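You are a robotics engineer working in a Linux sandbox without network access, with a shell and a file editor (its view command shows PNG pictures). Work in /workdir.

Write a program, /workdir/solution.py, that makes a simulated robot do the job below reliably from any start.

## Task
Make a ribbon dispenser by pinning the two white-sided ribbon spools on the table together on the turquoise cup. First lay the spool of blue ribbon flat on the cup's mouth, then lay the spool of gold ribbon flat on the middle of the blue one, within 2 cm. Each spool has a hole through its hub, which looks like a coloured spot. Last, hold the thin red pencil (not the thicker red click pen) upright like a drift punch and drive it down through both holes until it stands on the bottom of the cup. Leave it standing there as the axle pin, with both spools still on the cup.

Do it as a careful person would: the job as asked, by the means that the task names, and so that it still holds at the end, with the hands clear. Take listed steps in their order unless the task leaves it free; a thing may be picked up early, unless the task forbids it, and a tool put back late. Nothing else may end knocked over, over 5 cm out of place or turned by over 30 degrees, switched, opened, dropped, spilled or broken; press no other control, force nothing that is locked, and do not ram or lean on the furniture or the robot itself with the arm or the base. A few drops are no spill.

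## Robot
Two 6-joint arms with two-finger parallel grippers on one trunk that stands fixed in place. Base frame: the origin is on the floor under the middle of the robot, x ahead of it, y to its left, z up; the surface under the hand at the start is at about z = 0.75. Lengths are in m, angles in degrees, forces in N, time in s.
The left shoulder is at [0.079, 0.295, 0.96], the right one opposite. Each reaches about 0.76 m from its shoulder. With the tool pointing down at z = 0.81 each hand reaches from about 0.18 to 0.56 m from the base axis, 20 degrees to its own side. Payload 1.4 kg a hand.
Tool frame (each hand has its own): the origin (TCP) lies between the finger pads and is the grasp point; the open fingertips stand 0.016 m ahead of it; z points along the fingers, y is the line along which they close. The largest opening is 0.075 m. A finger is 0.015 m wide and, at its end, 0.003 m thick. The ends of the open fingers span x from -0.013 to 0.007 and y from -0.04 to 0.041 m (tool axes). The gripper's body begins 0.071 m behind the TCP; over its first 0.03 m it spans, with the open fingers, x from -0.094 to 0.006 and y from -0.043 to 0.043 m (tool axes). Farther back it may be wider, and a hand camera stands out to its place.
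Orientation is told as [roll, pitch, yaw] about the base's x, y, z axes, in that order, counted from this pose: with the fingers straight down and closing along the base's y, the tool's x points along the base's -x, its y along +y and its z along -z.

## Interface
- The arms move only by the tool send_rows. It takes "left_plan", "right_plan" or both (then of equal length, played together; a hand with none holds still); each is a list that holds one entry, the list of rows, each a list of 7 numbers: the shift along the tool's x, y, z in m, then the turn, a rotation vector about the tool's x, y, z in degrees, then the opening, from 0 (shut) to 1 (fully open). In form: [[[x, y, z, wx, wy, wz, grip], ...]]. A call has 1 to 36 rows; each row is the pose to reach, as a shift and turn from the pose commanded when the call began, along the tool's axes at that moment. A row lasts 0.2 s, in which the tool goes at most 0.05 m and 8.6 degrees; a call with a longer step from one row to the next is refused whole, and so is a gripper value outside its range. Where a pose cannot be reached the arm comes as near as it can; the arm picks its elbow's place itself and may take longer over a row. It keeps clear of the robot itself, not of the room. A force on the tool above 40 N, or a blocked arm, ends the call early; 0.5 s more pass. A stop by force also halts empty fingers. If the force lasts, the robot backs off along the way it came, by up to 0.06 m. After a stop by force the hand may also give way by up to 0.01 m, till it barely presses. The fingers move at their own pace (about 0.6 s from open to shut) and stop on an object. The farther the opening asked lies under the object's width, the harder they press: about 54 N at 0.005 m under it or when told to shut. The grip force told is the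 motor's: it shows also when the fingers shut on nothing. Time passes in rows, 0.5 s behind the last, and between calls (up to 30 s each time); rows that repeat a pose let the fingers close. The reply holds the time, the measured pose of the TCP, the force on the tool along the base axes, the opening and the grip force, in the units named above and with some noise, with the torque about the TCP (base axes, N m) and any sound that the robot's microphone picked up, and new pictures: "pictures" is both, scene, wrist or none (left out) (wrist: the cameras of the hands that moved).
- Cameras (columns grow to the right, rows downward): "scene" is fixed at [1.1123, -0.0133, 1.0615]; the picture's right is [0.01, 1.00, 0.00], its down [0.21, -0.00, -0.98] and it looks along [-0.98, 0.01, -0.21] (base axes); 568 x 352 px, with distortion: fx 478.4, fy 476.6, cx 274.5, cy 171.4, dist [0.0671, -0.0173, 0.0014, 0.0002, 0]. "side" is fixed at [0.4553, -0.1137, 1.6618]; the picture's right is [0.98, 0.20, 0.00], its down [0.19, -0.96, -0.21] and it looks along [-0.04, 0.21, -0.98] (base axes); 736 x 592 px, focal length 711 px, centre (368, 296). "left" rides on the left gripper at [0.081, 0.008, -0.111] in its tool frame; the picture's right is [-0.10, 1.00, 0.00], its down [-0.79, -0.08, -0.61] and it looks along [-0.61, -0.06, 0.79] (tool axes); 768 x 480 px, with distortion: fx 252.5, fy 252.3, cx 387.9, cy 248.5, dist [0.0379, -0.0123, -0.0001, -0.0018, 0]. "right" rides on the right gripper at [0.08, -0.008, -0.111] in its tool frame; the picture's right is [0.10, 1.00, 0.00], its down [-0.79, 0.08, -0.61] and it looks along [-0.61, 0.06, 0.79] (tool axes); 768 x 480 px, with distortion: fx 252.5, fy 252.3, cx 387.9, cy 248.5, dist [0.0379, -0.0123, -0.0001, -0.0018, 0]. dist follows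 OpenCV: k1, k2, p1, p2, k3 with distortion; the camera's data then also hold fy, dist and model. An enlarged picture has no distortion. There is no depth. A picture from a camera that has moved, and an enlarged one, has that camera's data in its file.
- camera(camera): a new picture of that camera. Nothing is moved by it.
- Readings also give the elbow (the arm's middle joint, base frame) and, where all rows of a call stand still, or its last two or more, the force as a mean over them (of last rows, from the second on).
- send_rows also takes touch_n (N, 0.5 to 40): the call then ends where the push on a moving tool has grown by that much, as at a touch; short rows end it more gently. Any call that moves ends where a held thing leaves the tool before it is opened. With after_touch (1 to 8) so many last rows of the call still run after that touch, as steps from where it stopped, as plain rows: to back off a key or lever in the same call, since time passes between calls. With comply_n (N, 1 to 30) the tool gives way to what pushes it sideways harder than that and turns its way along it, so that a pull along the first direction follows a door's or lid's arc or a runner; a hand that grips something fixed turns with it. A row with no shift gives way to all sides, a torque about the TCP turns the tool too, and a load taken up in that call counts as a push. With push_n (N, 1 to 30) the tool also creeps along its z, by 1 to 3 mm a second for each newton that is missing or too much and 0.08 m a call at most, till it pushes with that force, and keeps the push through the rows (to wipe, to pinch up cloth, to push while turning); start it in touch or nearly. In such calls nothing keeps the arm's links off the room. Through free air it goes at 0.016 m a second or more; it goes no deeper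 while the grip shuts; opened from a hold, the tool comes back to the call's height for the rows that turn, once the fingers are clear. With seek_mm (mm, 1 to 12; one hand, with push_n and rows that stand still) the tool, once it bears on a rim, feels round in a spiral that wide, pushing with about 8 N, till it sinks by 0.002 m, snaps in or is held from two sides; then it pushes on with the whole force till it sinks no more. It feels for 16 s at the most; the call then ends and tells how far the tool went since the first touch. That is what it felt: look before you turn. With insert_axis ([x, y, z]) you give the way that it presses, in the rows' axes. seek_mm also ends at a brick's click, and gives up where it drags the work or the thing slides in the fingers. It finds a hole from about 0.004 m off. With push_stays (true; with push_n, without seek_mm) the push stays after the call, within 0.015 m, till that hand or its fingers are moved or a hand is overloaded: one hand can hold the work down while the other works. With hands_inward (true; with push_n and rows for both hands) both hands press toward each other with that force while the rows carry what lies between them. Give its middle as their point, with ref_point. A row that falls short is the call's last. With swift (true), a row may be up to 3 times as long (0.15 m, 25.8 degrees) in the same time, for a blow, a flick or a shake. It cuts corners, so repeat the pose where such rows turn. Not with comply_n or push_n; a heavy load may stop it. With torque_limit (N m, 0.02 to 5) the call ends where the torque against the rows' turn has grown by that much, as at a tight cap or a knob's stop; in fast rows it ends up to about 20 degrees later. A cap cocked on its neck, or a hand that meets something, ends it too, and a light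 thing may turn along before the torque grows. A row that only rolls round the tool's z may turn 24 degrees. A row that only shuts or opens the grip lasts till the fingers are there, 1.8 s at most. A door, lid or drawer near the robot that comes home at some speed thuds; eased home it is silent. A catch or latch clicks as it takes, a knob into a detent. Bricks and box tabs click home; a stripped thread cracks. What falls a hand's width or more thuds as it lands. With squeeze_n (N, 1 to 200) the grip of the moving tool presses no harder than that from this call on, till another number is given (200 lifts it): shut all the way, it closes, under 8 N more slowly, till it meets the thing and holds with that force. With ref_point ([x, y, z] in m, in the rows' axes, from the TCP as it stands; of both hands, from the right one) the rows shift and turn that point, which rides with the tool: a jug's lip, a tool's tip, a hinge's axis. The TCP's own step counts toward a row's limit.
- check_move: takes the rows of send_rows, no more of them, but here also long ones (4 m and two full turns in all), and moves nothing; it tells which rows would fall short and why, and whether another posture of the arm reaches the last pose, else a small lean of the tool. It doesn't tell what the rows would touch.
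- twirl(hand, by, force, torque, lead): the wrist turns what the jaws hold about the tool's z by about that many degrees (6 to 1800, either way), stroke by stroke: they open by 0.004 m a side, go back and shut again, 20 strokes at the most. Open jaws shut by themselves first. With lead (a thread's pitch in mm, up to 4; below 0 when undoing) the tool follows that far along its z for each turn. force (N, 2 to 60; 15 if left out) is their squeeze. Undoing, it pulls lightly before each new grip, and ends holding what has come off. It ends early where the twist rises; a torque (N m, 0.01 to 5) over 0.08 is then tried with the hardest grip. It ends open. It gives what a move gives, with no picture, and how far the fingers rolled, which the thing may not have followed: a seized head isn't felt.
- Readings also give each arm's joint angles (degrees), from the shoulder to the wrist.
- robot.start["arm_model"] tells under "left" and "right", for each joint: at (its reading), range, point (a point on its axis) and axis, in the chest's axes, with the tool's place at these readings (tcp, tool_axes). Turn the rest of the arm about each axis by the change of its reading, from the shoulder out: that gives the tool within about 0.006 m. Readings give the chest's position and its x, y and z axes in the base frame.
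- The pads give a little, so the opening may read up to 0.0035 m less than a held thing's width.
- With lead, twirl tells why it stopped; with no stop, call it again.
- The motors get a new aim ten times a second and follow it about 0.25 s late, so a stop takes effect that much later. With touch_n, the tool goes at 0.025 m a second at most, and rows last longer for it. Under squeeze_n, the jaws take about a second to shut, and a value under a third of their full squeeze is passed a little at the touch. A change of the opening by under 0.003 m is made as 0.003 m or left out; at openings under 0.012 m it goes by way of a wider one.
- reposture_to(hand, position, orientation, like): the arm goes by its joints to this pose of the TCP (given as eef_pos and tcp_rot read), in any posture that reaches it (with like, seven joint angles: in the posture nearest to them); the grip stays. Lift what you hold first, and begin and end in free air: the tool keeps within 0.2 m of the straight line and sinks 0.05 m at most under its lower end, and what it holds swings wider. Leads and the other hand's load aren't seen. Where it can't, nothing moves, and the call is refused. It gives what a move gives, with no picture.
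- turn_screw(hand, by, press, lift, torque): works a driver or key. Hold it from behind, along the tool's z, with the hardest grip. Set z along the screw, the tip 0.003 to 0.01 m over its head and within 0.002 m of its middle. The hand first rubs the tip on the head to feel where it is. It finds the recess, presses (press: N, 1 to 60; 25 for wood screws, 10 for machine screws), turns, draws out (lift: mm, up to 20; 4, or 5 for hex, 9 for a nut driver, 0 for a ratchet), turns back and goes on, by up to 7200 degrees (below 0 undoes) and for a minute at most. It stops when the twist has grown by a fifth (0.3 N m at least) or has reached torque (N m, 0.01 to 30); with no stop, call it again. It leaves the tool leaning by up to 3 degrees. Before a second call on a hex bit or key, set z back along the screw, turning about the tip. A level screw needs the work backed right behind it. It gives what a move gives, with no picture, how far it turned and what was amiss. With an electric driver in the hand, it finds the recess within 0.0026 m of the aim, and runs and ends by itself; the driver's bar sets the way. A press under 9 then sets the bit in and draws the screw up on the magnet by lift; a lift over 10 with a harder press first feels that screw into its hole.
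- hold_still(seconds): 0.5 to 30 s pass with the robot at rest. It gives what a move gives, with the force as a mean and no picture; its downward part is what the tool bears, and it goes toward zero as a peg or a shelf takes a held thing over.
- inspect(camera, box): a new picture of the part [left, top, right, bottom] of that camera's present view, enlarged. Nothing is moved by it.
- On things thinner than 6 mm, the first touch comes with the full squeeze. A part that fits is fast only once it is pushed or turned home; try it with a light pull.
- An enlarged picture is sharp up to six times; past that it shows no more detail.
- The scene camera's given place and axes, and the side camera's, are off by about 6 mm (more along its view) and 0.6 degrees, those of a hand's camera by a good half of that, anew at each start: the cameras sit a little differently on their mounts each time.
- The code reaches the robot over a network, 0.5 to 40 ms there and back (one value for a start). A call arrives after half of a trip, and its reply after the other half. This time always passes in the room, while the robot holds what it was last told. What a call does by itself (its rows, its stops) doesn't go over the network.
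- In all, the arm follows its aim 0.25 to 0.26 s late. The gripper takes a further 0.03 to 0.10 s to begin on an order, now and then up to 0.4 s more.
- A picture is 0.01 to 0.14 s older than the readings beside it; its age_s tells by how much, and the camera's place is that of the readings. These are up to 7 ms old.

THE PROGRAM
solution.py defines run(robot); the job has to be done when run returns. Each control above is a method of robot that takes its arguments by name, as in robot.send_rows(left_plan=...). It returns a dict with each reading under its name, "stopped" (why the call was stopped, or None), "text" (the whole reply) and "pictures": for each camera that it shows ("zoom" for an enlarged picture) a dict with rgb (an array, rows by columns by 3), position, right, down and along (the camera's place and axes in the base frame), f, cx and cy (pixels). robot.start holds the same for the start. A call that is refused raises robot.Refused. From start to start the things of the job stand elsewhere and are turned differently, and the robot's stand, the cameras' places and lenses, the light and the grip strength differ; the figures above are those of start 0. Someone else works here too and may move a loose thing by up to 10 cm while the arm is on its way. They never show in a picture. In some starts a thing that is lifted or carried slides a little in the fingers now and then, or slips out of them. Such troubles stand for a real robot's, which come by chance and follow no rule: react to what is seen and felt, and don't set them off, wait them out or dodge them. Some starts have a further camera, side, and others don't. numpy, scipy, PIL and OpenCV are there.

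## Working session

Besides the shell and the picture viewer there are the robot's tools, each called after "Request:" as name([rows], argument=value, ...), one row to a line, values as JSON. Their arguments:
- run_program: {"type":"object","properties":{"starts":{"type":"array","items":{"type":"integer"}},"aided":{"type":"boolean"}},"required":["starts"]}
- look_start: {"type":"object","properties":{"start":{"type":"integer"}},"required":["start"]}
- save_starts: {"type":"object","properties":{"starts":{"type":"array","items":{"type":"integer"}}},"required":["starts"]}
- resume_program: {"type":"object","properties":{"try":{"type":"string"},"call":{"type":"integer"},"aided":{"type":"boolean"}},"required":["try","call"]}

Start 0 reads:
time_s: 0.0
left_eef_pos: [0.3249, 0.2228, 0.9999]
left_tcp_rot: [-0.5, -0.1, 0.0]
left_force: [-0.2, -0.5, -0.9]
left_ft_torque: [0.03, 0.03, 0.01]
left_finger_gap: 0.075
left_grasp_force: 0.1
left_joint angles: [13.8, 10.1, 0.0, 89.1, 80.6, 89.6, 13.8]
left_elbow: [0.124, 0.2839, 1.22]
right_eef_pos: [0.3222, -0.085, 0.9648]
right_tcp_rot: [0.4, 0.0, 0.1]
right_force: [-0.2, 0.2, -0.5]
right_ft_torque: [-0.02, 0.02, -0.01]
right_finger_gap: 0.075
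right_grasp_force: 0.0
right_joint angles: [34.9, 22.4, 0.0, 81.1, 76.2, 89.7, 34.8]
right_elbow: [0.1591, -0.2308, 1.2039]
chest position: [-0.0002, 0.0, 0.9599]
chest axes: [[1.0, 0.0, 0.0], [0.0, 1.0, 0.0], [0.0, 0.0, 1.0]]
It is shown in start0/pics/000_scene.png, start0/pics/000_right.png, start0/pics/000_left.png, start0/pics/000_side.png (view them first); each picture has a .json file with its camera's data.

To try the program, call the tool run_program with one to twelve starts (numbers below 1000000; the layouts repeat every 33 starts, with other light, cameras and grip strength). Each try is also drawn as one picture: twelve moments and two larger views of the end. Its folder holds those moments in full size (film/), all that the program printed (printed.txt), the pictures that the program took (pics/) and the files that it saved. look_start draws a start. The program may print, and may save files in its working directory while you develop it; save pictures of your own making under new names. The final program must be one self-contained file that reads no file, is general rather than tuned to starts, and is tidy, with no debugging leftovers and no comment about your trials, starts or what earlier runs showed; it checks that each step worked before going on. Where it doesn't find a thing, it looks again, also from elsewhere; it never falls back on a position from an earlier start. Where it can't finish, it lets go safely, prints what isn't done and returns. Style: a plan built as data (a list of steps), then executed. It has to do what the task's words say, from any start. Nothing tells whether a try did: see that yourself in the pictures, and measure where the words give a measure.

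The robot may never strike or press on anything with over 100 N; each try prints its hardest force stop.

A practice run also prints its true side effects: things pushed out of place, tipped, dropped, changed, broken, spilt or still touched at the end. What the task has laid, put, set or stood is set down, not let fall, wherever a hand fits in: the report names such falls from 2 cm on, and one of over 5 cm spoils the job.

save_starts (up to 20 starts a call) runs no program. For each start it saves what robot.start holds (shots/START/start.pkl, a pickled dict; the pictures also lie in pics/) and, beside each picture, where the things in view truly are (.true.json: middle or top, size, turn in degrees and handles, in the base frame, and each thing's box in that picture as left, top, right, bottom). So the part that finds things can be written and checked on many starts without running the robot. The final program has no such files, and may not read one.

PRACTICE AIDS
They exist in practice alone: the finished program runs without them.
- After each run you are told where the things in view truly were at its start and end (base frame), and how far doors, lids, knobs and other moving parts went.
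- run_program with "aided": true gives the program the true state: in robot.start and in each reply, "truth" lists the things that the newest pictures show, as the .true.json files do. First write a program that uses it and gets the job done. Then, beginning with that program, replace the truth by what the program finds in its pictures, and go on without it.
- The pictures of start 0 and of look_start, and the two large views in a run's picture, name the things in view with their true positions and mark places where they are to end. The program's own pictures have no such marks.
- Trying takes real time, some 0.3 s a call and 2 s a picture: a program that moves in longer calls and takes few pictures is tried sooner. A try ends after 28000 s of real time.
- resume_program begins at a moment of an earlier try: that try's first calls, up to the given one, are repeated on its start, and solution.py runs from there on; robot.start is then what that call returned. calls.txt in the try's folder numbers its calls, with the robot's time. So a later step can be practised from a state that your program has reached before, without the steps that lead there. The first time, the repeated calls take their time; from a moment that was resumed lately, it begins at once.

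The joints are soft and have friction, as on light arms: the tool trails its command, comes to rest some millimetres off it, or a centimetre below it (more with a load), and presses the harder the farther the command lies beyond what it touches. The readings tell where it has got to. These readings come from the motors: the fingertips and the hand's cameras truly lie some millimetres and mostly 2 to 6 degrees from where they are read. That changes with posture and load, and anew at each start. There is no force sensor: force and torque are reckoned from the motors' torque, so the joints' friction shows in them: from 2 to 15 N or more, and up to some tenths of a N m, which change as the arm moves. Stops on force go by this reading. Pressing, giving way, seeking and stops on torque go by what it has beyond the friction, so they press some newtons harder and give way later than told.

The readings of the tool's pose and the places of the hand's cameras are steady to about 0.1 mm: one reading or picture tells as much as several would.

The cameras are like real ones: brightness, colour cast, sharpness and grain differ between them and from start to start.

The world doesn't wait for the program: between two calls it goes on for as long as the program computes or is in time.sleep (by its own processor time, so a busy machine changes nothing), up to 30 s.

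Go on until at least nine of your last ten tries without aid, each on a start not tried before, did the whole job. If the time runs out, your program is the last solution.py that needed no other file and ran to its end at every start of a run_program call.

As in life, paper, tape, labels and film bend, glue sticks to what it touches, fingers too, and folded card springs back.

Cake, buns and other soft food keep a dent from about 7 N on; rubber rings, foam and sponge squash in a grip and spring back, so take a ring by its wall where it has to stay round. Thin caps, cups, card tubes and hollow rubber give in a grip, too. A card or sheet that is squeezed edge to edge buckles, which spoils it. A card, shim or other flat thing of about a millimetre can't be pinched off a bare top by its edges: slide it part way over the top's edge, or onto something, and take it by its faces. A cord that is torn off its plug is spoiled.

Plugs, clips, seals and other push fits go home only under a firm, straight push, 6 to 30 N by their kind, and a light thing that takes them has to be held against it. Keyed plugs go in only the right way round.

```bash
cd /workdir; ls -laR . | head -50; for f in start0/pics/*.json; do echo $f; cat $f; echo; done; nproc; free -g; python3 -V; pip list 2>/dev/null
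```

```text
.:
total 16
drwxr-xr-x  4 agent agent 4096 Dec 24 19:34 .
drwxr-xr-x 22 root  root  4096 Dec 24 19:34 ..
drwxr-xr-x  2 agent agent 4096 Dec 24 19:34 pics
drwxr-xr-x  3 agent agent 4096 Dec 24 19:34 start0

./pics:
total 8
drwxr-xr-x 2 agent agent 4096 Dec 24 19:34 .
drwxr-xr-x 4 agent agent 4096 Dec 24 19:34 ..

./start0:
total 12
drwxr-xr-x 3 agent agent 4096 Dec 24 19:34 .
drwxr-xr-x 4 agent agent 4096 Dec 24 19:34 ..
drwxr-xr-x 2 agent agent 4096 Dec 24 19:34 pics

./start0/pics:
total 1900
drwxr-xr-x 2 agent agent   4096 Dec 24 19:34 .
drwxr-xr-x 3 agent agent   4096 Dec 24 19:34 ..
-rw-r--r-- 1 agent agent    277 Jan  1  1970 000_left.json
-rw-r--r-- 1 agent agent 454850 Jan  1  1970 000_left.png
-rw-r--r-- 1 agent agent    277 Jan  1  1970 000_right.json
-rw-r--r-- 1 agent agent 519768 Jan  1  1970 000_right.png
-rw-r--r-- 1 agent agent    273 Jan  1  1970 000_scene.json
-rw-r--r-- 1 agent agent 263836 Jan  1  1970 000_scene.png
-rw-r--r-- 1 agent agent    198 Jan  1  1970 000_side.json
-rw-r--r-- 1 agent agent 675298 Jan  1  1970 000_side.png
start0/pics/000_left.json
{"position": [0.2452, 0.2321, 1.11], "right": [0.0982, 0.9951, -0.0094], "down": [0.7858, -0.0718, 0.6142], "along": [0.6106, -0.0678, -0.789], "f": 252.5, "cx": 387.9, "cy": 248.5, "fy": 252.3, "dist": [0.0379, -0.0123, -0.0001, -0.0018, 0], "model": "radial", "age_s": 0.023}
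start0/pics/000_right.json
{"position": [0.241, -0.0946, 1.0756], "right": [-0.0986, 0.9951, 0.0058], "down": [0.7867, 0.0743, 0.6128], "along": [0.6093, 0.065, -0.7902], "f": 252.5, "cx": 387.9, "cy": 248.5, "fy": 252.3, "dist": [0.0379, -0.0123, -0.0001, -0.0018, 0], "model": "radial", "age_s": 0.018}
start0/pics/000_scene.json
{"position": [1.1123, -0.0133, 1.0615], "right": [0.0069, 1.0, 0.0], "down": [0.2122, -0.0015, -0.9772], "along": [-0.9772, 0.0067, -0.2122], "f": 478.4, "cx": 274.5, "cy": 171.4, "fy": 476.6, "dist": [0.0671, -0.0173, 0.0014, 0.0002, 0], "model": "radial", "age_s": 0.032}
start0/pics/000_side.json
{"position": [0.4553, -0.1137, 1.6618], "right": [0.9805, 0.1967, 0.0], "down": [0.1923, -0.9585, -0.2106], "along": [-0.0414, 0.2065, -0.9776], "f": 711.1, "cx": 368.0, "cy": 296.0, "age_s": 0.022}
2
               total        used        free      shared  buff/cache   available
Mem:               3           0           3           0           0           3
Swap:              0           0           0
Python 3.13.15
```

View /workdir/start0/pics/000_scene.png

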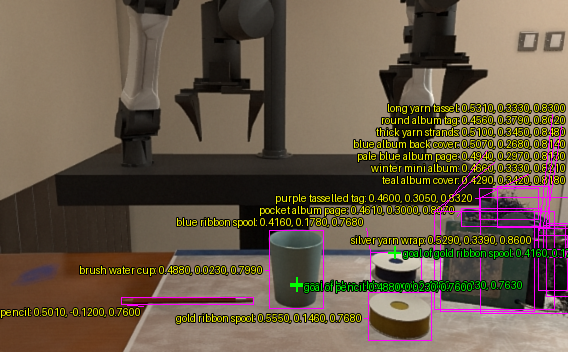

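View /workdir/start0/pics/000_side.png

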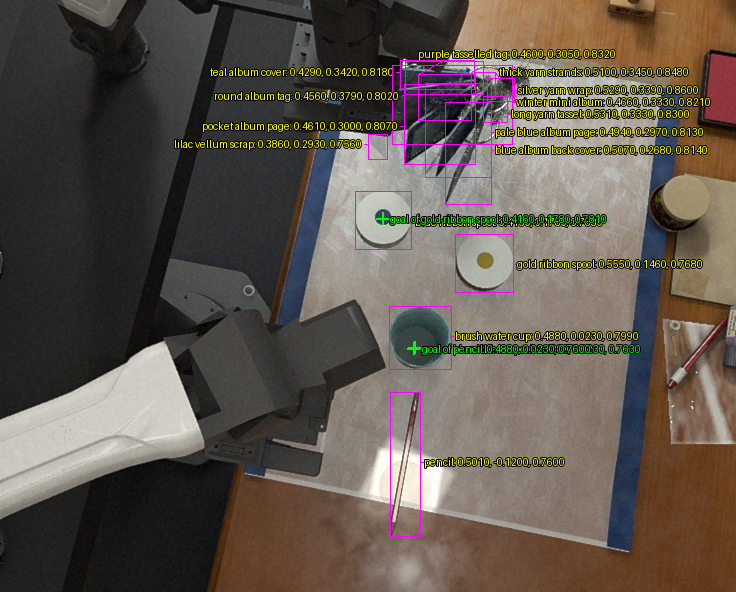

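View /workdir/start0/pics/000_left.png

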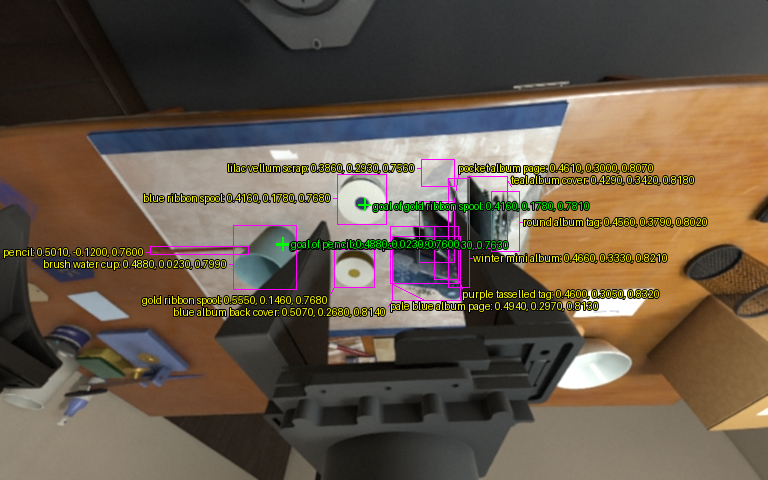

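View /workdir/start0/pics/000_right.png

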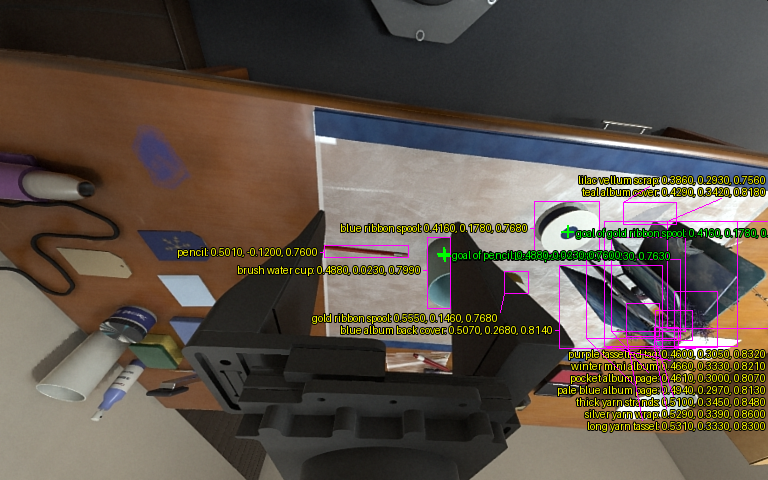

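Request:
save_starts(starts=[0,1,2,3,4,5,6,7,8,9,10,11,12,13,14,15,16,17,18,19])

```text
shots/0: start.pkl, pics/000_scene.true.json, pics/000_right.true.json, pics/000_left.true.json, pics/000_side.true.json
shots/1: start.pkl, pics/000_scene.true.json, pics/000_right.true.json, pics/000_left.true.json, pics/000_side.true.json
shots/2: start.pkl, pics/000_scene.true.json, pics/000_right.true.json, pics/000_left.true.json, pics/000_side.true.json
shots/3: start.pkl, pics/000_scene.true.json, pics/000_right.true.json, pics/000_left.true.json, pics/000_side.true.json
shots/4: start.pkl, pics/000_scene.true.json, pics/000_right.true.json, pics/000_left.true.json, pics/000_side.true.json
shots/5: start.pkl, pics/000_scene.true.json, pics/000_right.true.json, pics/000_left.true.json, pics/000_side.true.json
shots/6: start.pkl, pics/000_scene.true.json, pics/000_right.true.json, pics/000_left.true.json, pics/000_side.true.json
shots/7: start.pkl, pics/000_scene.true.json, pics/000_right.true.json, pics/000_left.true.json, pics/000_side.true.json
shots/8: start.pkl, pics/000_scene.true.json, pics/000_right.true.json, pics/000_left.true.json, pics/000_side.true.json
shots/9: start.pkl, pics/000_scene.true.json, pics/000_right.true.json, pics/000_left.true.json, pics/000_side.true.json
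shots/10: start.pkl, pics/000_scene.true.json, pics/000_right.true.json, pics/000_left.true.json, pics/000_side.true.json
shots/11: start.pkl, pics/000_scene.true.json, pics/000_right.true.json, pics/000_left.true.json, pics/000_side.true.json
shots/12: start.pkl, pics/000_scene.true.json, pics/000_right.true.json, pics/000_left.true.json, pics/000_side.true.json
shots/13: start.pkl, pics/000_scene.true.json, pics/000_right.true.json, pics/000_left.true.json, pics/000_side.true.json
shots/14: start.pkl, pics/000_scene.true.json, pics/000_right.true.json, pics/000_left.true.json, pics/000_side.true.json
shots/15: start.pkl, pics/000_scene.true.json, pics/000_right.true.json, pics/000_left.true.json, pics/000_side.true.json
shots/16: start.pkl, pics/000_scene.true.json, pics/000_right.true.json, pics/000_left.true.json, pics/000_side.true.json
shots/17: start.pkl, pics/000_scene.true.json, pics/000_right.true.json, pics/000_left.true.json, pics/000_side.true.json
shots/18: start.pkl, pics/000_scene.true.json, pics/000_right.true.json, pics/000_left.true.json, pics/000_side.true.json
shots/19: start.pkl, pics/000_scene.true.json, pics/000_right.true.json, pics/000_left.true.json, pics/000_side.true.json
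```

```bash
cd /workdir; ls -la shots/1 shots/1/pics; cat shots/1/pics/000_side.true.json; echo; python3 -c "
import pickle
s=pickle.load(open('shots/1/start.pkl','rb'))
for k,v in s.items():
    if k=='pictures':
        for c,p in v.items(): print(c,{a:(b if a!='rgb' else b.shape) for a,b in p.items()})
    else: print(k,':',v)
"; python3 -c "
import numpy,scipy,cv2,PIL;print(numpy.__version__,scipy.__version__,cv2.__version__,PIL.__version__)"; python3 -c "import matplotlib"; python3 -c "import mujoco"
```

```text
shots/1:
total 4040
drwxr-xr-x  3 agent agent    4096 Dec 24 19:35 .
drwxr-xr-x 22 agent agent    4096 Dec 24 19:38 ..
drwxr-xr-x  2 agent agent    4096 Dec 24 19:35 pics
-rw-r--r--  1 agent agent 4124115 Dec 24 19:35 start.pkl

shots/1/pics:
total 1840
drwxr-xr-x 2 agent agent   4096 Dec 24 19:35 .
drwxr-xr-x 3 agent agent   4096 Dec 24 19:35 ..
-rw-r--r-- 1 agent agent    275 Jan  1  1970 000_left.json
-rw-r--r-- 1 agent agent 475451 Jan  1  1970 000_left.png
-rw-r--r-- 1 agent agent   3284 Jan  1  1970 000_left.true.json
-rw-r--r-- 1 agent agent    277 Jan  1  1970 000_right.json
-rw-r--r-- 1 agent agent 427745 Jan  1  1970 000_right.png
-rw-r--r-- 1 agent agent   3284 Jan  1  1970 000_right.true.json
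-rw-r--r-- 1 agent agent    276 Jan  1  1970 000_scene.json
-rw-r--r-- 1 agent agent 327634 Jan  1  1970 000_scene.png
-rw-r--r-- 1 agent agent   3284 Jan  1  1970 000_scene.true.json
-rw-r--r-- 1 agent agent    198 Jan  1  1970 000_side.json
-rw-r--r-- 1 agent agent 605843 Jan  1  1970 000_side.png
-rw-r--r-- 1 agent agent   3284 Jan  1  1970 000_side.true.json
{"time_s": 0.0, "things": [{"name": "blue ribbon spool", "centre": [0.317, 0.105, 0.768], "size": [0.072, 0.072, 0.024], "yaw": 75.0, "tilt": 0, "foot_top_z": [0.756, 0.78], "box": [316, 253, 367, 307]}, {"name": "brush water cup", "centre": [0.52, -0.04, 0.799], "size": [0.072, 0.07, 0.085], "yaw": -58.0, "tilt": 0, "foot_top_z": [0.756, 0.841], "box": [407, 399, 467, 459]}, {"name": "gold ribbon spool", "centre": [0.558, 0.143, 0.768], "size": [0.072, 0.072, 0.024], "yaw": 7.0, "tilt": 0, "foot_top_z": [0.756, 0.78], "box": [483, 299, 538, 354]}, {"name": "pencil", "centre": [0.451, -0.12, 0.76], "size": [0.172, 0.008, 0.008], "yaw": -90.0, "tilt": 9, "foot_top_z": [0.755, 0.764], "box": [326, 409, 388, 535]}, {"name": "water cup", "top": [0.52, -0.04, 0.76], "size": [0.038, 0.038], "yaw": -58.0}, {"name": "purple tasselled tag", "centre": [0.41, 0.305, 0.832], "size": [0.047, 0.044, 0.124], "yaw": -90.0, "tilt": 1, "foot_top_z": [0.769, 0.895], "box": [451, 135, 498, 164]}, {"name": "pocket album page", "centre": [0.411, 0.3, 0.807], "handles": [[0.379, 0.265, 0.826]], "moves": "turns", "axis": [0.0, 0.0, 1.0], "pivot": [0.464, 0.336, 0.816], "now": 0.0, "shut_open": [0.0, 120.0], "box": [448, 147, 501, 202]}, {"name": "blue album back cover", "centre": [0.457, 0.268, 0.814], "handles": [[0.443, 0.219, 0.826]], "moves": "turns", "axis": [0.0, 0.0, 1.0], "pivot": [0.464, 0.336, 0.816], "now": 0.0, "shut_open":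 [0.0, 120.0], "box": [454, 164, 511, 251]}, {"name": "winter mini album", "centre": [0.416, 0.333, 0.821], "size": [0.071, 0.158, 0.13], "yaw": -90.0, "tilt": 0, "foot_top_z": [0.756, 0.886], "box": [432, 130, 534, 206]}, {"name": "pale blue album page", "centre": [0.444, 0.297, 0.813], "handles": [[0.424, 0.254, 0.826]], "moves": "turns", "axis": [0.0, 0.0, 1.0], "pivot": [0.464, 0.336, 0.816], "now": 0.0, "shut_open": [0.0, 120.0], "box": [437, 150, 515, 226]}, {"name": "lilac vellum scrap", "centre": [0.336, 0.293, 0.756], "corners": [[0.355, 0.267, 0.756], [0.344, 0.307, 0.756], [0.315, 0.313, 0.756], [0.355, 0.267, 0.756]], "top_z": 0.756, "own_corners": [[0.315, 0.313, 0.756], [0.329, 0.284, 0.756], [0.355, 0.267, 0.756], [0.344, 0.307, 0.756]], "lies_open": 1.0}, {"name": "teal album cover", "centre": [0.38, 0.342, 0.818], "handles": [[0.338, 0.335, 0.856]], "moves": "turns", "axis": [0.0, 0.0, -1.0], "pivot": [0.464, 0.336, 0.816], "now": -0.0, "shut_open": [0.0, 150.0], "box": [425, 108, 503, 143]}, {"name": "thick yarn strands", "centre": [0.461, 0.345, 0.848], "moves": "turns", "axis": [0.0, 0.0, 1.0], "pivot": [0.464, 0.336, 0.816], "now": -0.0, "shut_open": [0.0, 170.0], "box": [499, 140, 521, 160]}, {"name": "silver yarn wrap", "centre": [0.48, 0.339, 0.86], "moves": "turns", "axis": [0.0, 0.0, 1.0], "pivot": [0.464, 0.336, 0.816], "now": 0.0, "shut_open": [0.0, 170.0], "box": [509, 146, 534, 168]}, {"name": "long yarn tassel", "centre": [0.481, 0.333, 0.83], "moves": "turns", "axis": [0.0, 0.0, -1.0], "pivot": [0.464, 0.336, 0.816], "now": -0.0, "shut_open": [0.0, 190.0], "box": [509, 162, 528, 189]}, {"name": "upper yarn knot", "centre": [0.49, 0.356, 0.86], "moves": "turns", "axis": [0.0, 0.0, -1.0], "pivot": [0.464, 0.336, 0.816], "now": 0.0, "shut_open":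 [0.0, 190.0], "box": [523, 138, 559, 167]}]}
stopped : None
text : time_s: 0.0
left_eef_pos: [0.3028, 0.1369, 0.965]
left_tcp_rot: [-0.5, 0.1, -0.3]
left_force: [0.3, 0.6, 0.4]
left_ft_torque: [-0.02, 0.02, -0.03]
left_finger_gap: 0.075
left_grasp_force: 0.2
left_joint angles: [29.4, 12.6, 0.0, 94.0, 73.2, 89.5, 29.2]
left_elbow: [0.127, 0.2619, 1.2179]
right_eef_pos: [0.2978, -0.1505, 1.0032]
right_tcp_rot: [0.4, -0.1, -0.1]
right_force: [0.4, -0.4, -0.9]
right_ft_torque: [0.0, -0.03, -0.03]
right_finger_gap: 0.075
right_grasp_force: 0.0
right_joint angles: [27.8, 10.2, 0.0, 88.1, 81.3, 89.7, 27.8]
right_elbow: [0.1191, -0.269, 1.2201]
chest position: [-0.0001, -0.0, 0.96]
chest axes: [[1.0, -0.0002, 0.0], [0.0002, 1.0, 0.0], [0.0, 0.0, 1.0]]
time_s : 0.0
left_eef_pos : [0.3028, 0.1369, 0.965]
left_tcp_rot : [-0.5, 0.1, -0.3]
left_force : [0.3, 0.6, 0.4]
left_ft_torque : [-0.02, 0.02, -0.03]
left_finger_gap : 0.075
left_grasp_force : 0.2
left_joint angles : [29.4, 12.6, 0.0, 94.0, 73.2, 89.5, 29.2]
left_elbow : [0.127, 0.2619, 1.2179]
right_eef_pos : [0.2978, -0.1505, 1.0032]
right_tcp_rot : [0.4, -0.1, -0.1]
right_force : [0.4, -0.4, -0.9]
right_ft_torque : [0.0, -0.03, -0.03]
right_finger_gap : 0.075
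right_grasp_force : 0.0
right_joint angles : [27.8, 10.2, 0.0, 88.1, 81.3, 89.7, 27.8]
right_elbow : [0.1191, -0.269, 1.2201]
chest position : [-0.0001, -0.0, 0.96]
chest axes : [[1.0, -0.0002, 0.0], [0.0002, 1.0, 0.0], [0.0, 0.0, 1.0]]
scene {'position': array([1.0318, 0.1693, 1.2016]), 'right': array([-0.2817,  0.9595,  0.    ]), 'down': array([ 0.4369,  0.1283, -0.8903]), 'along': array([-0.8543, -0.2508, -0.4553]), 'f': 459.0, 'cx': 274.5, 'cy': 171.4, 'fy': 457.2, 'dist': array([ 0.0671, -0.0173,  0.0014,  0.0002,  0.    ]), 'model': 'radial', 'age_s': 0.039, 'rgb': (352, 568, 3)}
right {'position': array([ 0.2179, -0.1592,  1.114 ]), 'right': array([-0.0953,  0.9954,  0.0076]), 'down': array([0.7859, 0.0705, 0.6142]), 'along': array([ 0.6109,  0.0645, -0.789 ]), 'f': 252.5, 'cx': 387.9, 'cy': 248.5, 'fy': 252.3, 'dist': array([ 0.0379, -0.0123, -0.0001, -0.0018,  0.    ]), 'model': 'radial', 'age_s': 0.037, 'rgb': (480, 768, 3)}
left {'position': array([0.222 , 0.1462, 1.0754]), 'right': array([ 0.103 ,  0.9946, -0.0089]), 'down': array([ 0.7877, -0.076 ,  0.6113]), 'along': array([ 0.6074, -0.07  , -0.7913]), 'f': 252.5, 'cx': 387.9, 'cy': 248.5, 'fy': 252.3, 'dist': array([ 0.0379, -0.0123, -0.0001, -0.0018,  0.    ]), 'model': 'radial', 'age_s': 0.037, 'rgb': (480, 768, 3)}
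side {'position': array([ 0.4983, -0.1776,  1.6662]), 'right': array([0.9054, 0.4245, 0.    ]), 'down': array([ 0.4016, -0.8568, -0.3234]), 'along': array([-0.1373,  0.2928, -0.9463]), 'f': 679.4, 'cx': 368.0, 'cy': 296.0, 'age_s': 0.047, 'rgb': (592, 736, 3)}
arm_model : {'left': {'at': [29.44, 12.56, 0.0, 94.03, 73.23, 89.52, 29.18], 'range': [[-148.0, 173.0], [-88.0, 118.0], [0.0, 0.0], [2.0, 175.0], [-88.0, 88.0], [2.0, 178.0], [-118.0, 118.0]], 'point': [[0.06, 0.3, -0.0409], [0.0774, 0.2901, 0.0], [0.0774, 0.2901, 0.0], [0.1274, 0.2619, 0.2577], [0.3468, 0.1381, 0.2452], [0.3814, 0.1186, 0.1713], [0.347, 0.1377, 0.1359]], 'axis': [[0.0, 0.0, -1.0], [0.4915, 0.8709, 0.0], [0.0, 0.0, 0.0], [0.4915, 0.8709, 0.0], [0.4915, 0.8709, 0.0], [0.8709, -0.4915, 0.003], [0.0015, 0.0088, 1.0]], 'slides': [False, False, False, False, False, False, False], 'tcp': [0.3028, 0.1368, 0.005], 'tool_axes': [[-1.0, 0.0045, 0.0015], [0.0045, 1.0, -0.0088], [-0.0015, -0.0088, -1.0]]}, 'right': {'at': [27.79, 10.21, 0.0, 88.14, 81.34, 89.66, 27.85], 'range': [[-148.0, 173.0], [-88.0, 118.0], [0.0, 0.0], [2.0, 175.0], [-88.0, 88.0], [2.0, 178.0], [-118.0, 118.0]], 'point': [[0.06, -0.3, -0.0409], [0.0777, -0.2907, 0.0], [0.0777, -0.2907, 0.0], [0.1191, -0.2688, 0.2598], [0.3412, -0.1518, 0.2836], [0.3765, -0.1332, 0.2098], [0.3417, -0.1513, 0.1743]], 'axis': [[0.0, 0.0, 1.0], [-0.4662, 0.8847, 0.0], [0.0, 0.0, 0.0], [-0.4662, 0.8847, 0.0], [-0.4662, 0.8847, 0.0], [-0.8847, -0.4662, -0.0055], [0.0021, 0.0078, -1.0]], 'slides': [False, False, False, False, False, False, False], 'tcp': [0.2979, -0.1503, 0.0432], 'tool_axes': [[-1.0, 0.001, -0.0021], [0.001, 1.0, 0.0078], [0.0021, 0.0078, -1.0]]}}
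2.3.5 1.16.1 4.12.0 12.3.0Traceback (most recent call last):
  File "<string>", line 1, in <module>
    import matplotlib
ModuleNotFoundError: No module named 'matplotlib'
```

```bash
cd /workdir; mkdir -p dev view; cat > dev/table.py <<'E'
import json,pickle,glob,sys
for s in range(20):
    t={x['name']:x for x in json.load(open(f'shots/{s}/pics/000_scene.true.json'))['things']}
    for c in ['side','left','right']:
        t.update({x['name']:x for x in json.load(open(f'shots/{s}/pics/000_{c}.true.json'))['things']})
    st=pickle.load(open(f'shots/{s}/start.pkl','rb'))
    print(s,list(st['pictures']),st['left_eef_pos'],st['right_eef_pos'], st['chest position'])
    for n in t:
        if any(k in n for k in ['spool','brush water','pen','winter']):
            print('   ',n,t[n].get('centre'),t[n].get('size'),t[n].get('yaw'),t[n].get('tilt'),t[n].get('foot_top_z'))
    print('   ',[n for n in t if not any(k in n for k in ['spool','cup','pen','album','yarn','tag'])])
E
python3 dev/table.py
python3 - <<'E'
from PIL import Image
for cam,sz in [('side',(490,394)),('scene',(490,304))]:
  for part in range(2):
    M=Image.new('RGB',(sz[0]*4,sz[1]*3))
    for i in range(10):
        M.paste(Image.open(f'/workdir/shots/{part*10+i}/pics/000_{cam}.png').resize(sz),((i%4)*sz[0],(i//4)*sz[1]))
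    M.save(f'/workdir/view/{cam}{part}.png')
E
```

```text
0 ['scene', 'right', 'left', 'side'] [0.3249, 0.2228, 0.9999] [0.3222, -0.085, 0.9648] [-0.0002, 0.0, 0.9599]
    blue ribbon spool [0.416, 0.178, 0.768] [0.072, 0.072, 0.024] 170.0 0 [0.756, 0.78]
    brush water cup [0.488, 0.023, 0.799] [0.072, 0.07, 0.085] -161.0 0 [0.756, 0.841]
    gold ribbon spool [0.555, 0.146, 0.768] [0.072, 0.072, 0.024] 3.0 0 [0.756, 0.78]
    pencil [0.501, -0.12, 0.76] [0.172, 0.008, 0.008] -90.0 9 [0.755, 0.764]
    winter mini album [0.466, 0.333, 0.821] [0.071, 0.158, 0.13] -90.0 0 [0.756, 0.886]
    ['lilac vellum scrap']
1 ['scene', 'right', 'left', 'side'] [0.3028, 0.1369, 0.965] [0.2978, -0.1505, 1.0032] [-0.0001, -0.0, 0.96]
    blue ribbon spool [0.317, 0.105, 0.768] [0.072, 0.072, 0.024] 75.0 0 [0.756, 0.78]
    brush water cup [0.52, -0.04, 0.799] [0.072, 0.07, 0.085] -58.0 0 [0.756, 0.841]
    gold ribbon spool [0.558, 0.143, 0.768] [0.072, 0.072, 0.024] 7.0 0 [0.756, 0.78]
    pencil [0.451, -0.12, 0.76] [0.172, 0.008, 0.008] -90.0 9 [0.755, 0.764]
    winter mini album [0.416, 0.333, 0.821] [0.071, 0.158, 0.13] -90.0 0 [0.756, 0.886]
    ['lilac vellum scrap']
2 ['scene', 'right', 'left', 'side'] [0.304, 0.134, 0.9642] [0.3007, -0.1452, 0.9648] [0.0, -0.0001, 0.96]
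    blue ribbon spool [0.354, 0.016, 0.768] [0.072, 0.072, 0.024] 89.0 0 [0.756, 0.78]
    brush water cup [0.45, 0.0, 0.799] [0.072, 0.07, 0.085] -90.0 0 [0.756, 0.841]
    gold ribbon spool [0.543, 0.125, 0.768] [0.072, 0.072, 0.024] -146.0 0 [0.756, 0.78]
    pencil [0.451, -0.12, 0.76] [0.172, 0.008, 0.008] -90.0 9 [0.755, 0.764]
    winter mini album [0.416, 0.333, 0.821] [0.071, 0.158, 0.13] -90.0 0 [0.756, 0.886]
    ['lilac vellum scrap']
3 ['scene', 'right', 'left', 'side'] [0.3238, 0.086, 0.9649] [0.3272, -0.2199, 0.9649] [-0.0002, -0.0001, 0.9598]
    blue ribbon spool [0.411, 0.061, 0.768] [0.072, 0.072, 0.024] -100.0 0 [0.756, 0.78]
    brush water cup [0.45, -0.05, 0.799] [0.072, 0.07, 0.085] -90.0 0 [0.756, 0.841]
    gold ribbon spool [0.655, -0.027, 0.768] [0.072, 0.072, 0.024] -134.0 0 [0.756, 0.78]
    pencil [0.451, -0.17, 0.76] [0.172, 0.008, 0.008] -90.0 9 [0.755, 0.764]
    winter mini album [0.416, 0.283, 0.821] [0.071, 0.158, 0.13] -90.0 0 [0.756, 0.886]
    ['lilac vellum scrap']
4 ['scene', 'right', 'left', 'side'] [0.3004, 0.1461, 0.9649] [0.2545, -0.0959, 1.0226] [0.0, -0.0, 0.96]
    blue ribbon spool [0.395, 0.171, 0.768] [0.072, 0.072, 0.024] 102.0 0 [0.756, 0.78]
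    brush water cup [0.467, 0.028, 0.799] [0.072, 0.07, 0.085] -76.0 0 [0.756, 0.841]
    gold ribbon spool [0.61, 0.128, 0.768] [0.072, 0.072, 0.024] 56.0 0 [0.756, 0.78]
    pencil [0.501, -0.12, 0.76] [0.172, 0.008, 0.008] -90.0 9 [0.755, 0.764]
    winter mini album [0.466, 0.333, 0.821] [0.071, 0.158, 0.13] -90.0 0 [0.756, 0.886]
    ['lilac vellum scrap']
5 ['scene', 'right', 'left', 'side'] [0.3079, 0.1273, 0.9651] [0.255, -0.0949, 1.0096] [0.0, -0.0002, 0.9598]
    blue ribbon spool [0.43, 0.151, 0.768] [0.072, 0.072, 0.024] -131.0 0 [0.756, 0.78]
    brush water cup [0.45, 0.0, 0.799] [0.072, 0.07, 0.085] -90.0 0 [0.756, 0.841]
    gold ribbon spool [0.566, 0.031, 0.768] [0.072, 0.072, 0.024] 90.0 0 [0.756, 0.78]
    pencil [0.451, -0.12, 0.76] [0.172, 0.008, 0.008] -90.0 9 [0.755, 0.764]
    winter mini album [0.416, 0.333, 0.821] [0.071, 0.158, 0.13] -90.0 0 [0.756, 0.886]
    ['lilac vellum scrap']
6 ['scene', 'right', 'left', 'side'] [0.3063, 0.1302, 0.9651] [0.2993, -0.1465, 0.965] [0.0001, 0.0002, 0.9601]
    blue ribbon spool [0.345, 0.09, 0.768] [0.072, 0.072, 0.024] 150.0 0 [0.756, 0.78]
    brush water cup [0.413, -0.054, 0.799] [0.072, 0.07, 0.085] 29.0 0 [0.756, 0.841]
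    gold ribbon spool [0.554, 0.124, 0.768] [0.072, 0.072, 0.024] 26.0 0 [0.756, 0.78]
    pencil [0.501, -0.12, 0.76] [0.172, 0.008, 0.008] -90.0 9 [0.755, 0.764]
    winter mini album [0.466, 0.333, 0.821] [0.071, 0.158, 0.13] -90.0 0 [0.756, 0.886]
    ['lilac vellum scrap']
7 ['scene', 'right', 'left', 'side'] [0.3219, 0.0936, 0.965] [0.3461, -0.1892, 0.965] [-0.0, 0.0, 0.96]
    blue ribbon spool [0.381, 0.024, 0.768] [0.072, 0.072, 0.024] 8.0 0 [0.756, 0.78]
    brush water cup [0.479, -0.022, 0.799] [0.072, 0.07, 0.085] -178.0 0 [0.756, 0.841]
    gold ribbon spool [0.591, 0.118, 0.768] [0.072, 0.072, 0.024] 104.0 0 [0.756, 0.78]
    pencil [0.501, -0.17, 0.76] [0.172, 0.008, 0.008] -90.0 9 [0.755, 0.764]
    winter mini album [0.466, 0.283, 0.821] [0.071, 0.158, 0.13] -90.0 0 [0.756, 0.886]
    ['lilac vellum scrap']
8 ['scene', 'right', 'left', 'side'] [0.3012, 0.1435, 0.9649] [0.3023, -0.1358, 0.9652] [0.0, -0.0001, 0.9599]
    blue ribbon spool [0.369, 0.059, 0.768] [0.072, 0.072, 0.024] -19.0 0 [0.756, 0.78]
    brush water cup [0.415, -0.038, 0.799] [0.072, 0.07, 0.085] -90.0 0 [0.756, 0.841]
    gold ribbon spool [0.607, 0.028, 0.768] [0.072, 0.072, 0.024] 91.0 0 [0.756, 0.78]
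    pencil [0.501, -0.12, 0.76] [0.172, 0.008, 0.008] -90.0 9 [0.755, 0.764]
    winter mini album [0.466, 0.333, 0.821] [0.071, 0.158, 0.13] -90.0 0 [0.756, 0.886]
    ['lilac vellum scrap']
9 ['scene', 'right', 'left', 'side'] [0.3391, 0.1991, 0.965] [0.2695, -0.0471, 0.9644] [0.0003, -0.0001, 0.9599]
    blue ribbon spool [0.381, 0.14, 0.768] [0.072, 0.072, 0.024] 178.0 0 [0.756, 0.78]
    brush water cup [0.402, 0.038, 0.799] [0.072, 0.07, 0.085] 127.0 0 [0.756, 0.841]
    gold ribbon spool [0.569, 0.192, 0.768] [0.072, 0.072, 0.024] -164.0 0 [0.756, 0.78]
    pencil [0.501, -0.07, 0.76] [0.172, 0.008, 0.008] -90.0 9 [0.755, 0.764]
    winter mini album [0.466, 0.383, 0.821] [0.071, 0.158, 0.13] -90.0 0 [0.756, 0.886]
    ['lilac vellum scrap']
10 ['scene', 'right', 'left', 'side'] [0.285, 0.1729, 1.0215] [0.2595, -0.0825, 0.9988] [-0.0, -0.0001, 0.9599]
    blue ribbon spool [0.34, 0.094, 0.768] [0.072, 0.072, 0.024] -94.0 0 [0.756, 0.78]
    brush water cup [0.537, 0.007, 0.799] [0.072, 0.07, 0.085] -18.0 0 [0.756, 0.841]
    gold ribbon spool [0.577, 0.164, 0.768] [0.072, 0.072, 0.024] 68.0 0 [0.756, 0.78]
    pencil [0.451, -0.07, 0.76] [0.172, 0.008, 0.008] -90.0 9 [0.755, 0.764]
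    winter mini album [0.416, 0.383, 0.821] [0.071, 0.158, 0.13] -90.0 0 [0.756, 0.886]
    ['lilac vellum scrap']
11 ['scene', 'right', 'left', 'side'] [0.3198, 0.0953, 0.9648] [0.3249, -0.2226, 1.0009] [-0.0002, -0.0001, 0.9603]
    blue ribbon spool [0.43, 0.032, 0.768] [0.072, 0.072, 0.024] 96.0 0 [0.756, 0.78]
    brush water cup [0.63, -0.11, 0.799] [0.072, 0.07, 0.085] -57.0 0 [0.756, 0.841]
    gold ribbon spool [0.66, 0.017, 0.768] [0.072, 0.072, 0.024] -137.0 0 [0.756, 0.78]
    pencil [0.551, -0.17, 0.76] [0.172, 0.008, 0.008] -90.0 9 [0.755, 0.764]
    winter mini album [0.516, 0.283, 0.821] [0.071, 0.158, 0.13] -90.0 0 [0.756, 0.886]
    ['lilac vellum scrap']
12 ['scene', 'right', 'left', 'side'] [0.3326, 0.2156, 0.9646] [0.3212, -0.089, 0.9651] [0.0002, -0.0, 0.96]
    blue ribbon spool [0.421, 0.168, 0.768] [0.072, 0.072, 0.024] 42.0 0 [0.756, 0.78]
    brush water cup [0.56, -0.028, 0.799] [0.072, 0.07, 0.085] 102.0 0 [0.756, 0.841]
    gold ribbon spool [0.589, 0.161, 0.768] [0.072, 0.072, 0.024] -37.0 0 [0.756, 0.78]
    pencil [0.451, -0.07, 0.76] [0.172, 0.008, 0.008] -90.0 9 [0.755, 0.764]
    winter mini album [0.416, 0.383, 0.821] [0.071, 0.158, 0.13] -90.0 0 [0.756, 0.886]
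    ['lilac vellum scrap']
13 ['scene', 'right', 'left', 'side'] [0.2667, 0.4556, 0.9636] [0.2534, -0.0985, 1.0236] [0.0001, -0.0001, 0.96]
    blue ribbon spool [0.467, 0.118, 0.768] [0.072, 0.072, 0.024] 43.0 0 [0.756, 0.78]
    brush water cup [0.585, -0.099, 0.799] [0.072, 0.07, 0.085] 57.0 0 [0.756, 0.841]
    gold ribbon spool [0.616, 0.103, 0.768] [0.072, 0.072, 0.024] -92.0 0 [0.756, 0.78]
    pencil [0.501, -0.12, 0.76] [0.172, 0.008, 0.008] -90.0 9 [0.755, 0.764]
    winter mini album [0.466, 0.333, 0.821] [0.071, 0.158, 0.13] -90.0 0 [0.756, 0.886]
    ['wide lace tail', 'lilac vellum scrap']
14 ['scene', 'right', 'left', 'side'] [0.3363, 0.2053, 0.9649] [0.3116, -0.1113, 0.9645] [0.0001, 0.0, 0.9598]
    blue ribbon spool [0.397, 0.153, 0.768] [0.072, 0.072, 0.024] 86.0 0 [0.756, 0.78]
    brush water cup [0.55, 0.0, 0.799] [0.072, 0.07, 0.085] -90.0 0 [0.756, 0.841]
    gold ribbon spool [0.62, 0.175, 0.768] [0.072, 0.072, 0.024] -133.0 0 [0.756, 0.78]
    pencil [0.551, -0.12, 0.76] [0.172, 0.008, 0.008] -90.0 9 [0.755, 0.764]
    winter mini album [0.516, 0.333, 0.821] [0.071, 0.158, 0.13] -90.0 0 [0.756, 0.886]
    ['lilac vellum scrap']
15 ['scene', 'right', 'left', 'side'] [0.2894, 0.1667, 0.9959] [0.3199, -0.0982, 0.9651] [0.0001, -0.0, 0.9599]
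    blue ribbon spool [0.452, 0.149, 0.768] [0.072, 0.072, 0.024] -104.0 0 [0.756, 0.78]
    brush water cup [0.5, 0.0, 0.799] [0.072, 0.07, 0.085] -90.0 0 [0.756, 0.841]
    gold ribbon spool [0.625, 0.026, 0.768] [0.072, 0.072, 0.024] -179.0 0 [0.756, 0.78]
    pencil [0.501, -0.12, 0.76] [0.172, 0.008, 0.008] -90.0 9 [0.755, 0.764]
    winter mini album [0.466, 0.333, 0.821] [0.071, 0.158, 0.13] -90.0 0 [0.756, 0.886]
    ['lilac vellum scrap']
16 ['scene', 'right', 'left', 'side'] [0.2623, 0.4607, 1.0116] [0.3079, -0.127, 0.9654] [-0.0, 0.0, 0.96]
    blue ribbon spool [0.479, 0.1, 0.768] [0.072, 0.072, 0.024] -85.0 0 [0.756, 0.78]
    brush water cup [0.509, -0.021, 0.799] [0.072, 0.07, 0.085] 3.0 0 [0.756, 0.841]
    gold ribbon spool [0.604, 0.047, 0.768] [0.072, 0.072, 0.024] 169.0 0 [0.756, 0.78]
    pencil [0.451, -0.12, 0.76] [0.172, 0.008, 0.008] -90.0 9 [0.755, 0.764]
    winter mini album [0.416, 0.333, 0.821] [0.071, 0.158, 0.13] -90.0 0 [0.756, 0.886]
    ['wide lace tail', 'lilac vellum scrap']
17 ['scene', 'right', 'left', 'side'] [0.3386, 0.203, 0.9648] [0.3173, -0.0994, 0.965] [0.0001, 0.0001, 0.9601]
    blue ribbon spool [0.37, 0.11, 0.768] [0.072, 0.072, 0.024] -176.0 0 [0.756, 0.78]
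    brush water cup [0.45, 0.0, 0.799] [0.072, 0.07, 0.085] -90.0 0 [0.756, 0.841]
    gold ribbon spool [0.545, 0.161, 0.768] [0.072, 0.072, 0.024] -114.0 0 [0.756, 0.78]
    pencil [0.451, -0.12, 0.76] [0.172, 0.008, 0.008] -90.0 9 [0.755, 0.764]
    winter mini album [0.416, 0.333, 0.821] [0.071, 0.158, 0.13] -90.0 0 [0.756, 0.886]
    ['lilac vellum scrap']
18 ['scene', 'right', 'left', 'side'] [0.3127, 0.1209, 0.9657] [0.2568, -0.0943, 1.0143] [0.0002, 0.0001, 0.9599]
    blue ribbon spool [0.407, 0.09, 0.768] [0.072, 0.072, 0.024] 97.0 0 [0.756, 0.78]
    brush water cup [0.461, -0.041, 0.799] [0.072, 0.07, 0.085] 158.0 0 [0.756, 0.841]
    gold ribbon spool [0.609, 0.112, 0.768] [0.072, 0.072, 0.024] -60.0 0 [0.756, 0.78]
    pencil [0.551, -0.12, 0.76] [0.172, 0.008, 0.008] -90.0 9 [0.755, 0.764]
    winter mini album [0.516, 0.333, 0.821] [0.071, 0.158, 0.13] -90.0 0 [0.756, 0.886]
    ['lilac vellum scrap']
19 ['scene', 'right', 'left', 'side'] [0.2705, 0.4501, 1.0189] [0.3322, -0.2095, 0.9651] [-0.0001, -0.0001, 0.9601]
    blue ribbon spool [0.505, 0.047, 0.768] [0.072, 0.072, 0.024] 13.0 0 [0.756, 0.78]
    brush water cup [0.565, -0.078, 0.799] [0.072, 0.07, 0.085] 173.0 0 [0.756, 0.841]
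    gold ribbon spool [0.649, 0.122, 0.768] [0.072, 0.072, 0.024] 58.0 0 [0.756, 0.78]
    pencil [0.501, -0.17, 0.76] [0.172, 0.008, 0.008] -90.0 9 [0.755, 0.764]
    winter mini album [0.466, 0.283, 0.821] [0.071, 0.158, 0.13] -90.0 0 [0.756, 0.886]
    ['wide lace tail', 'lilac vellum scrap']
```

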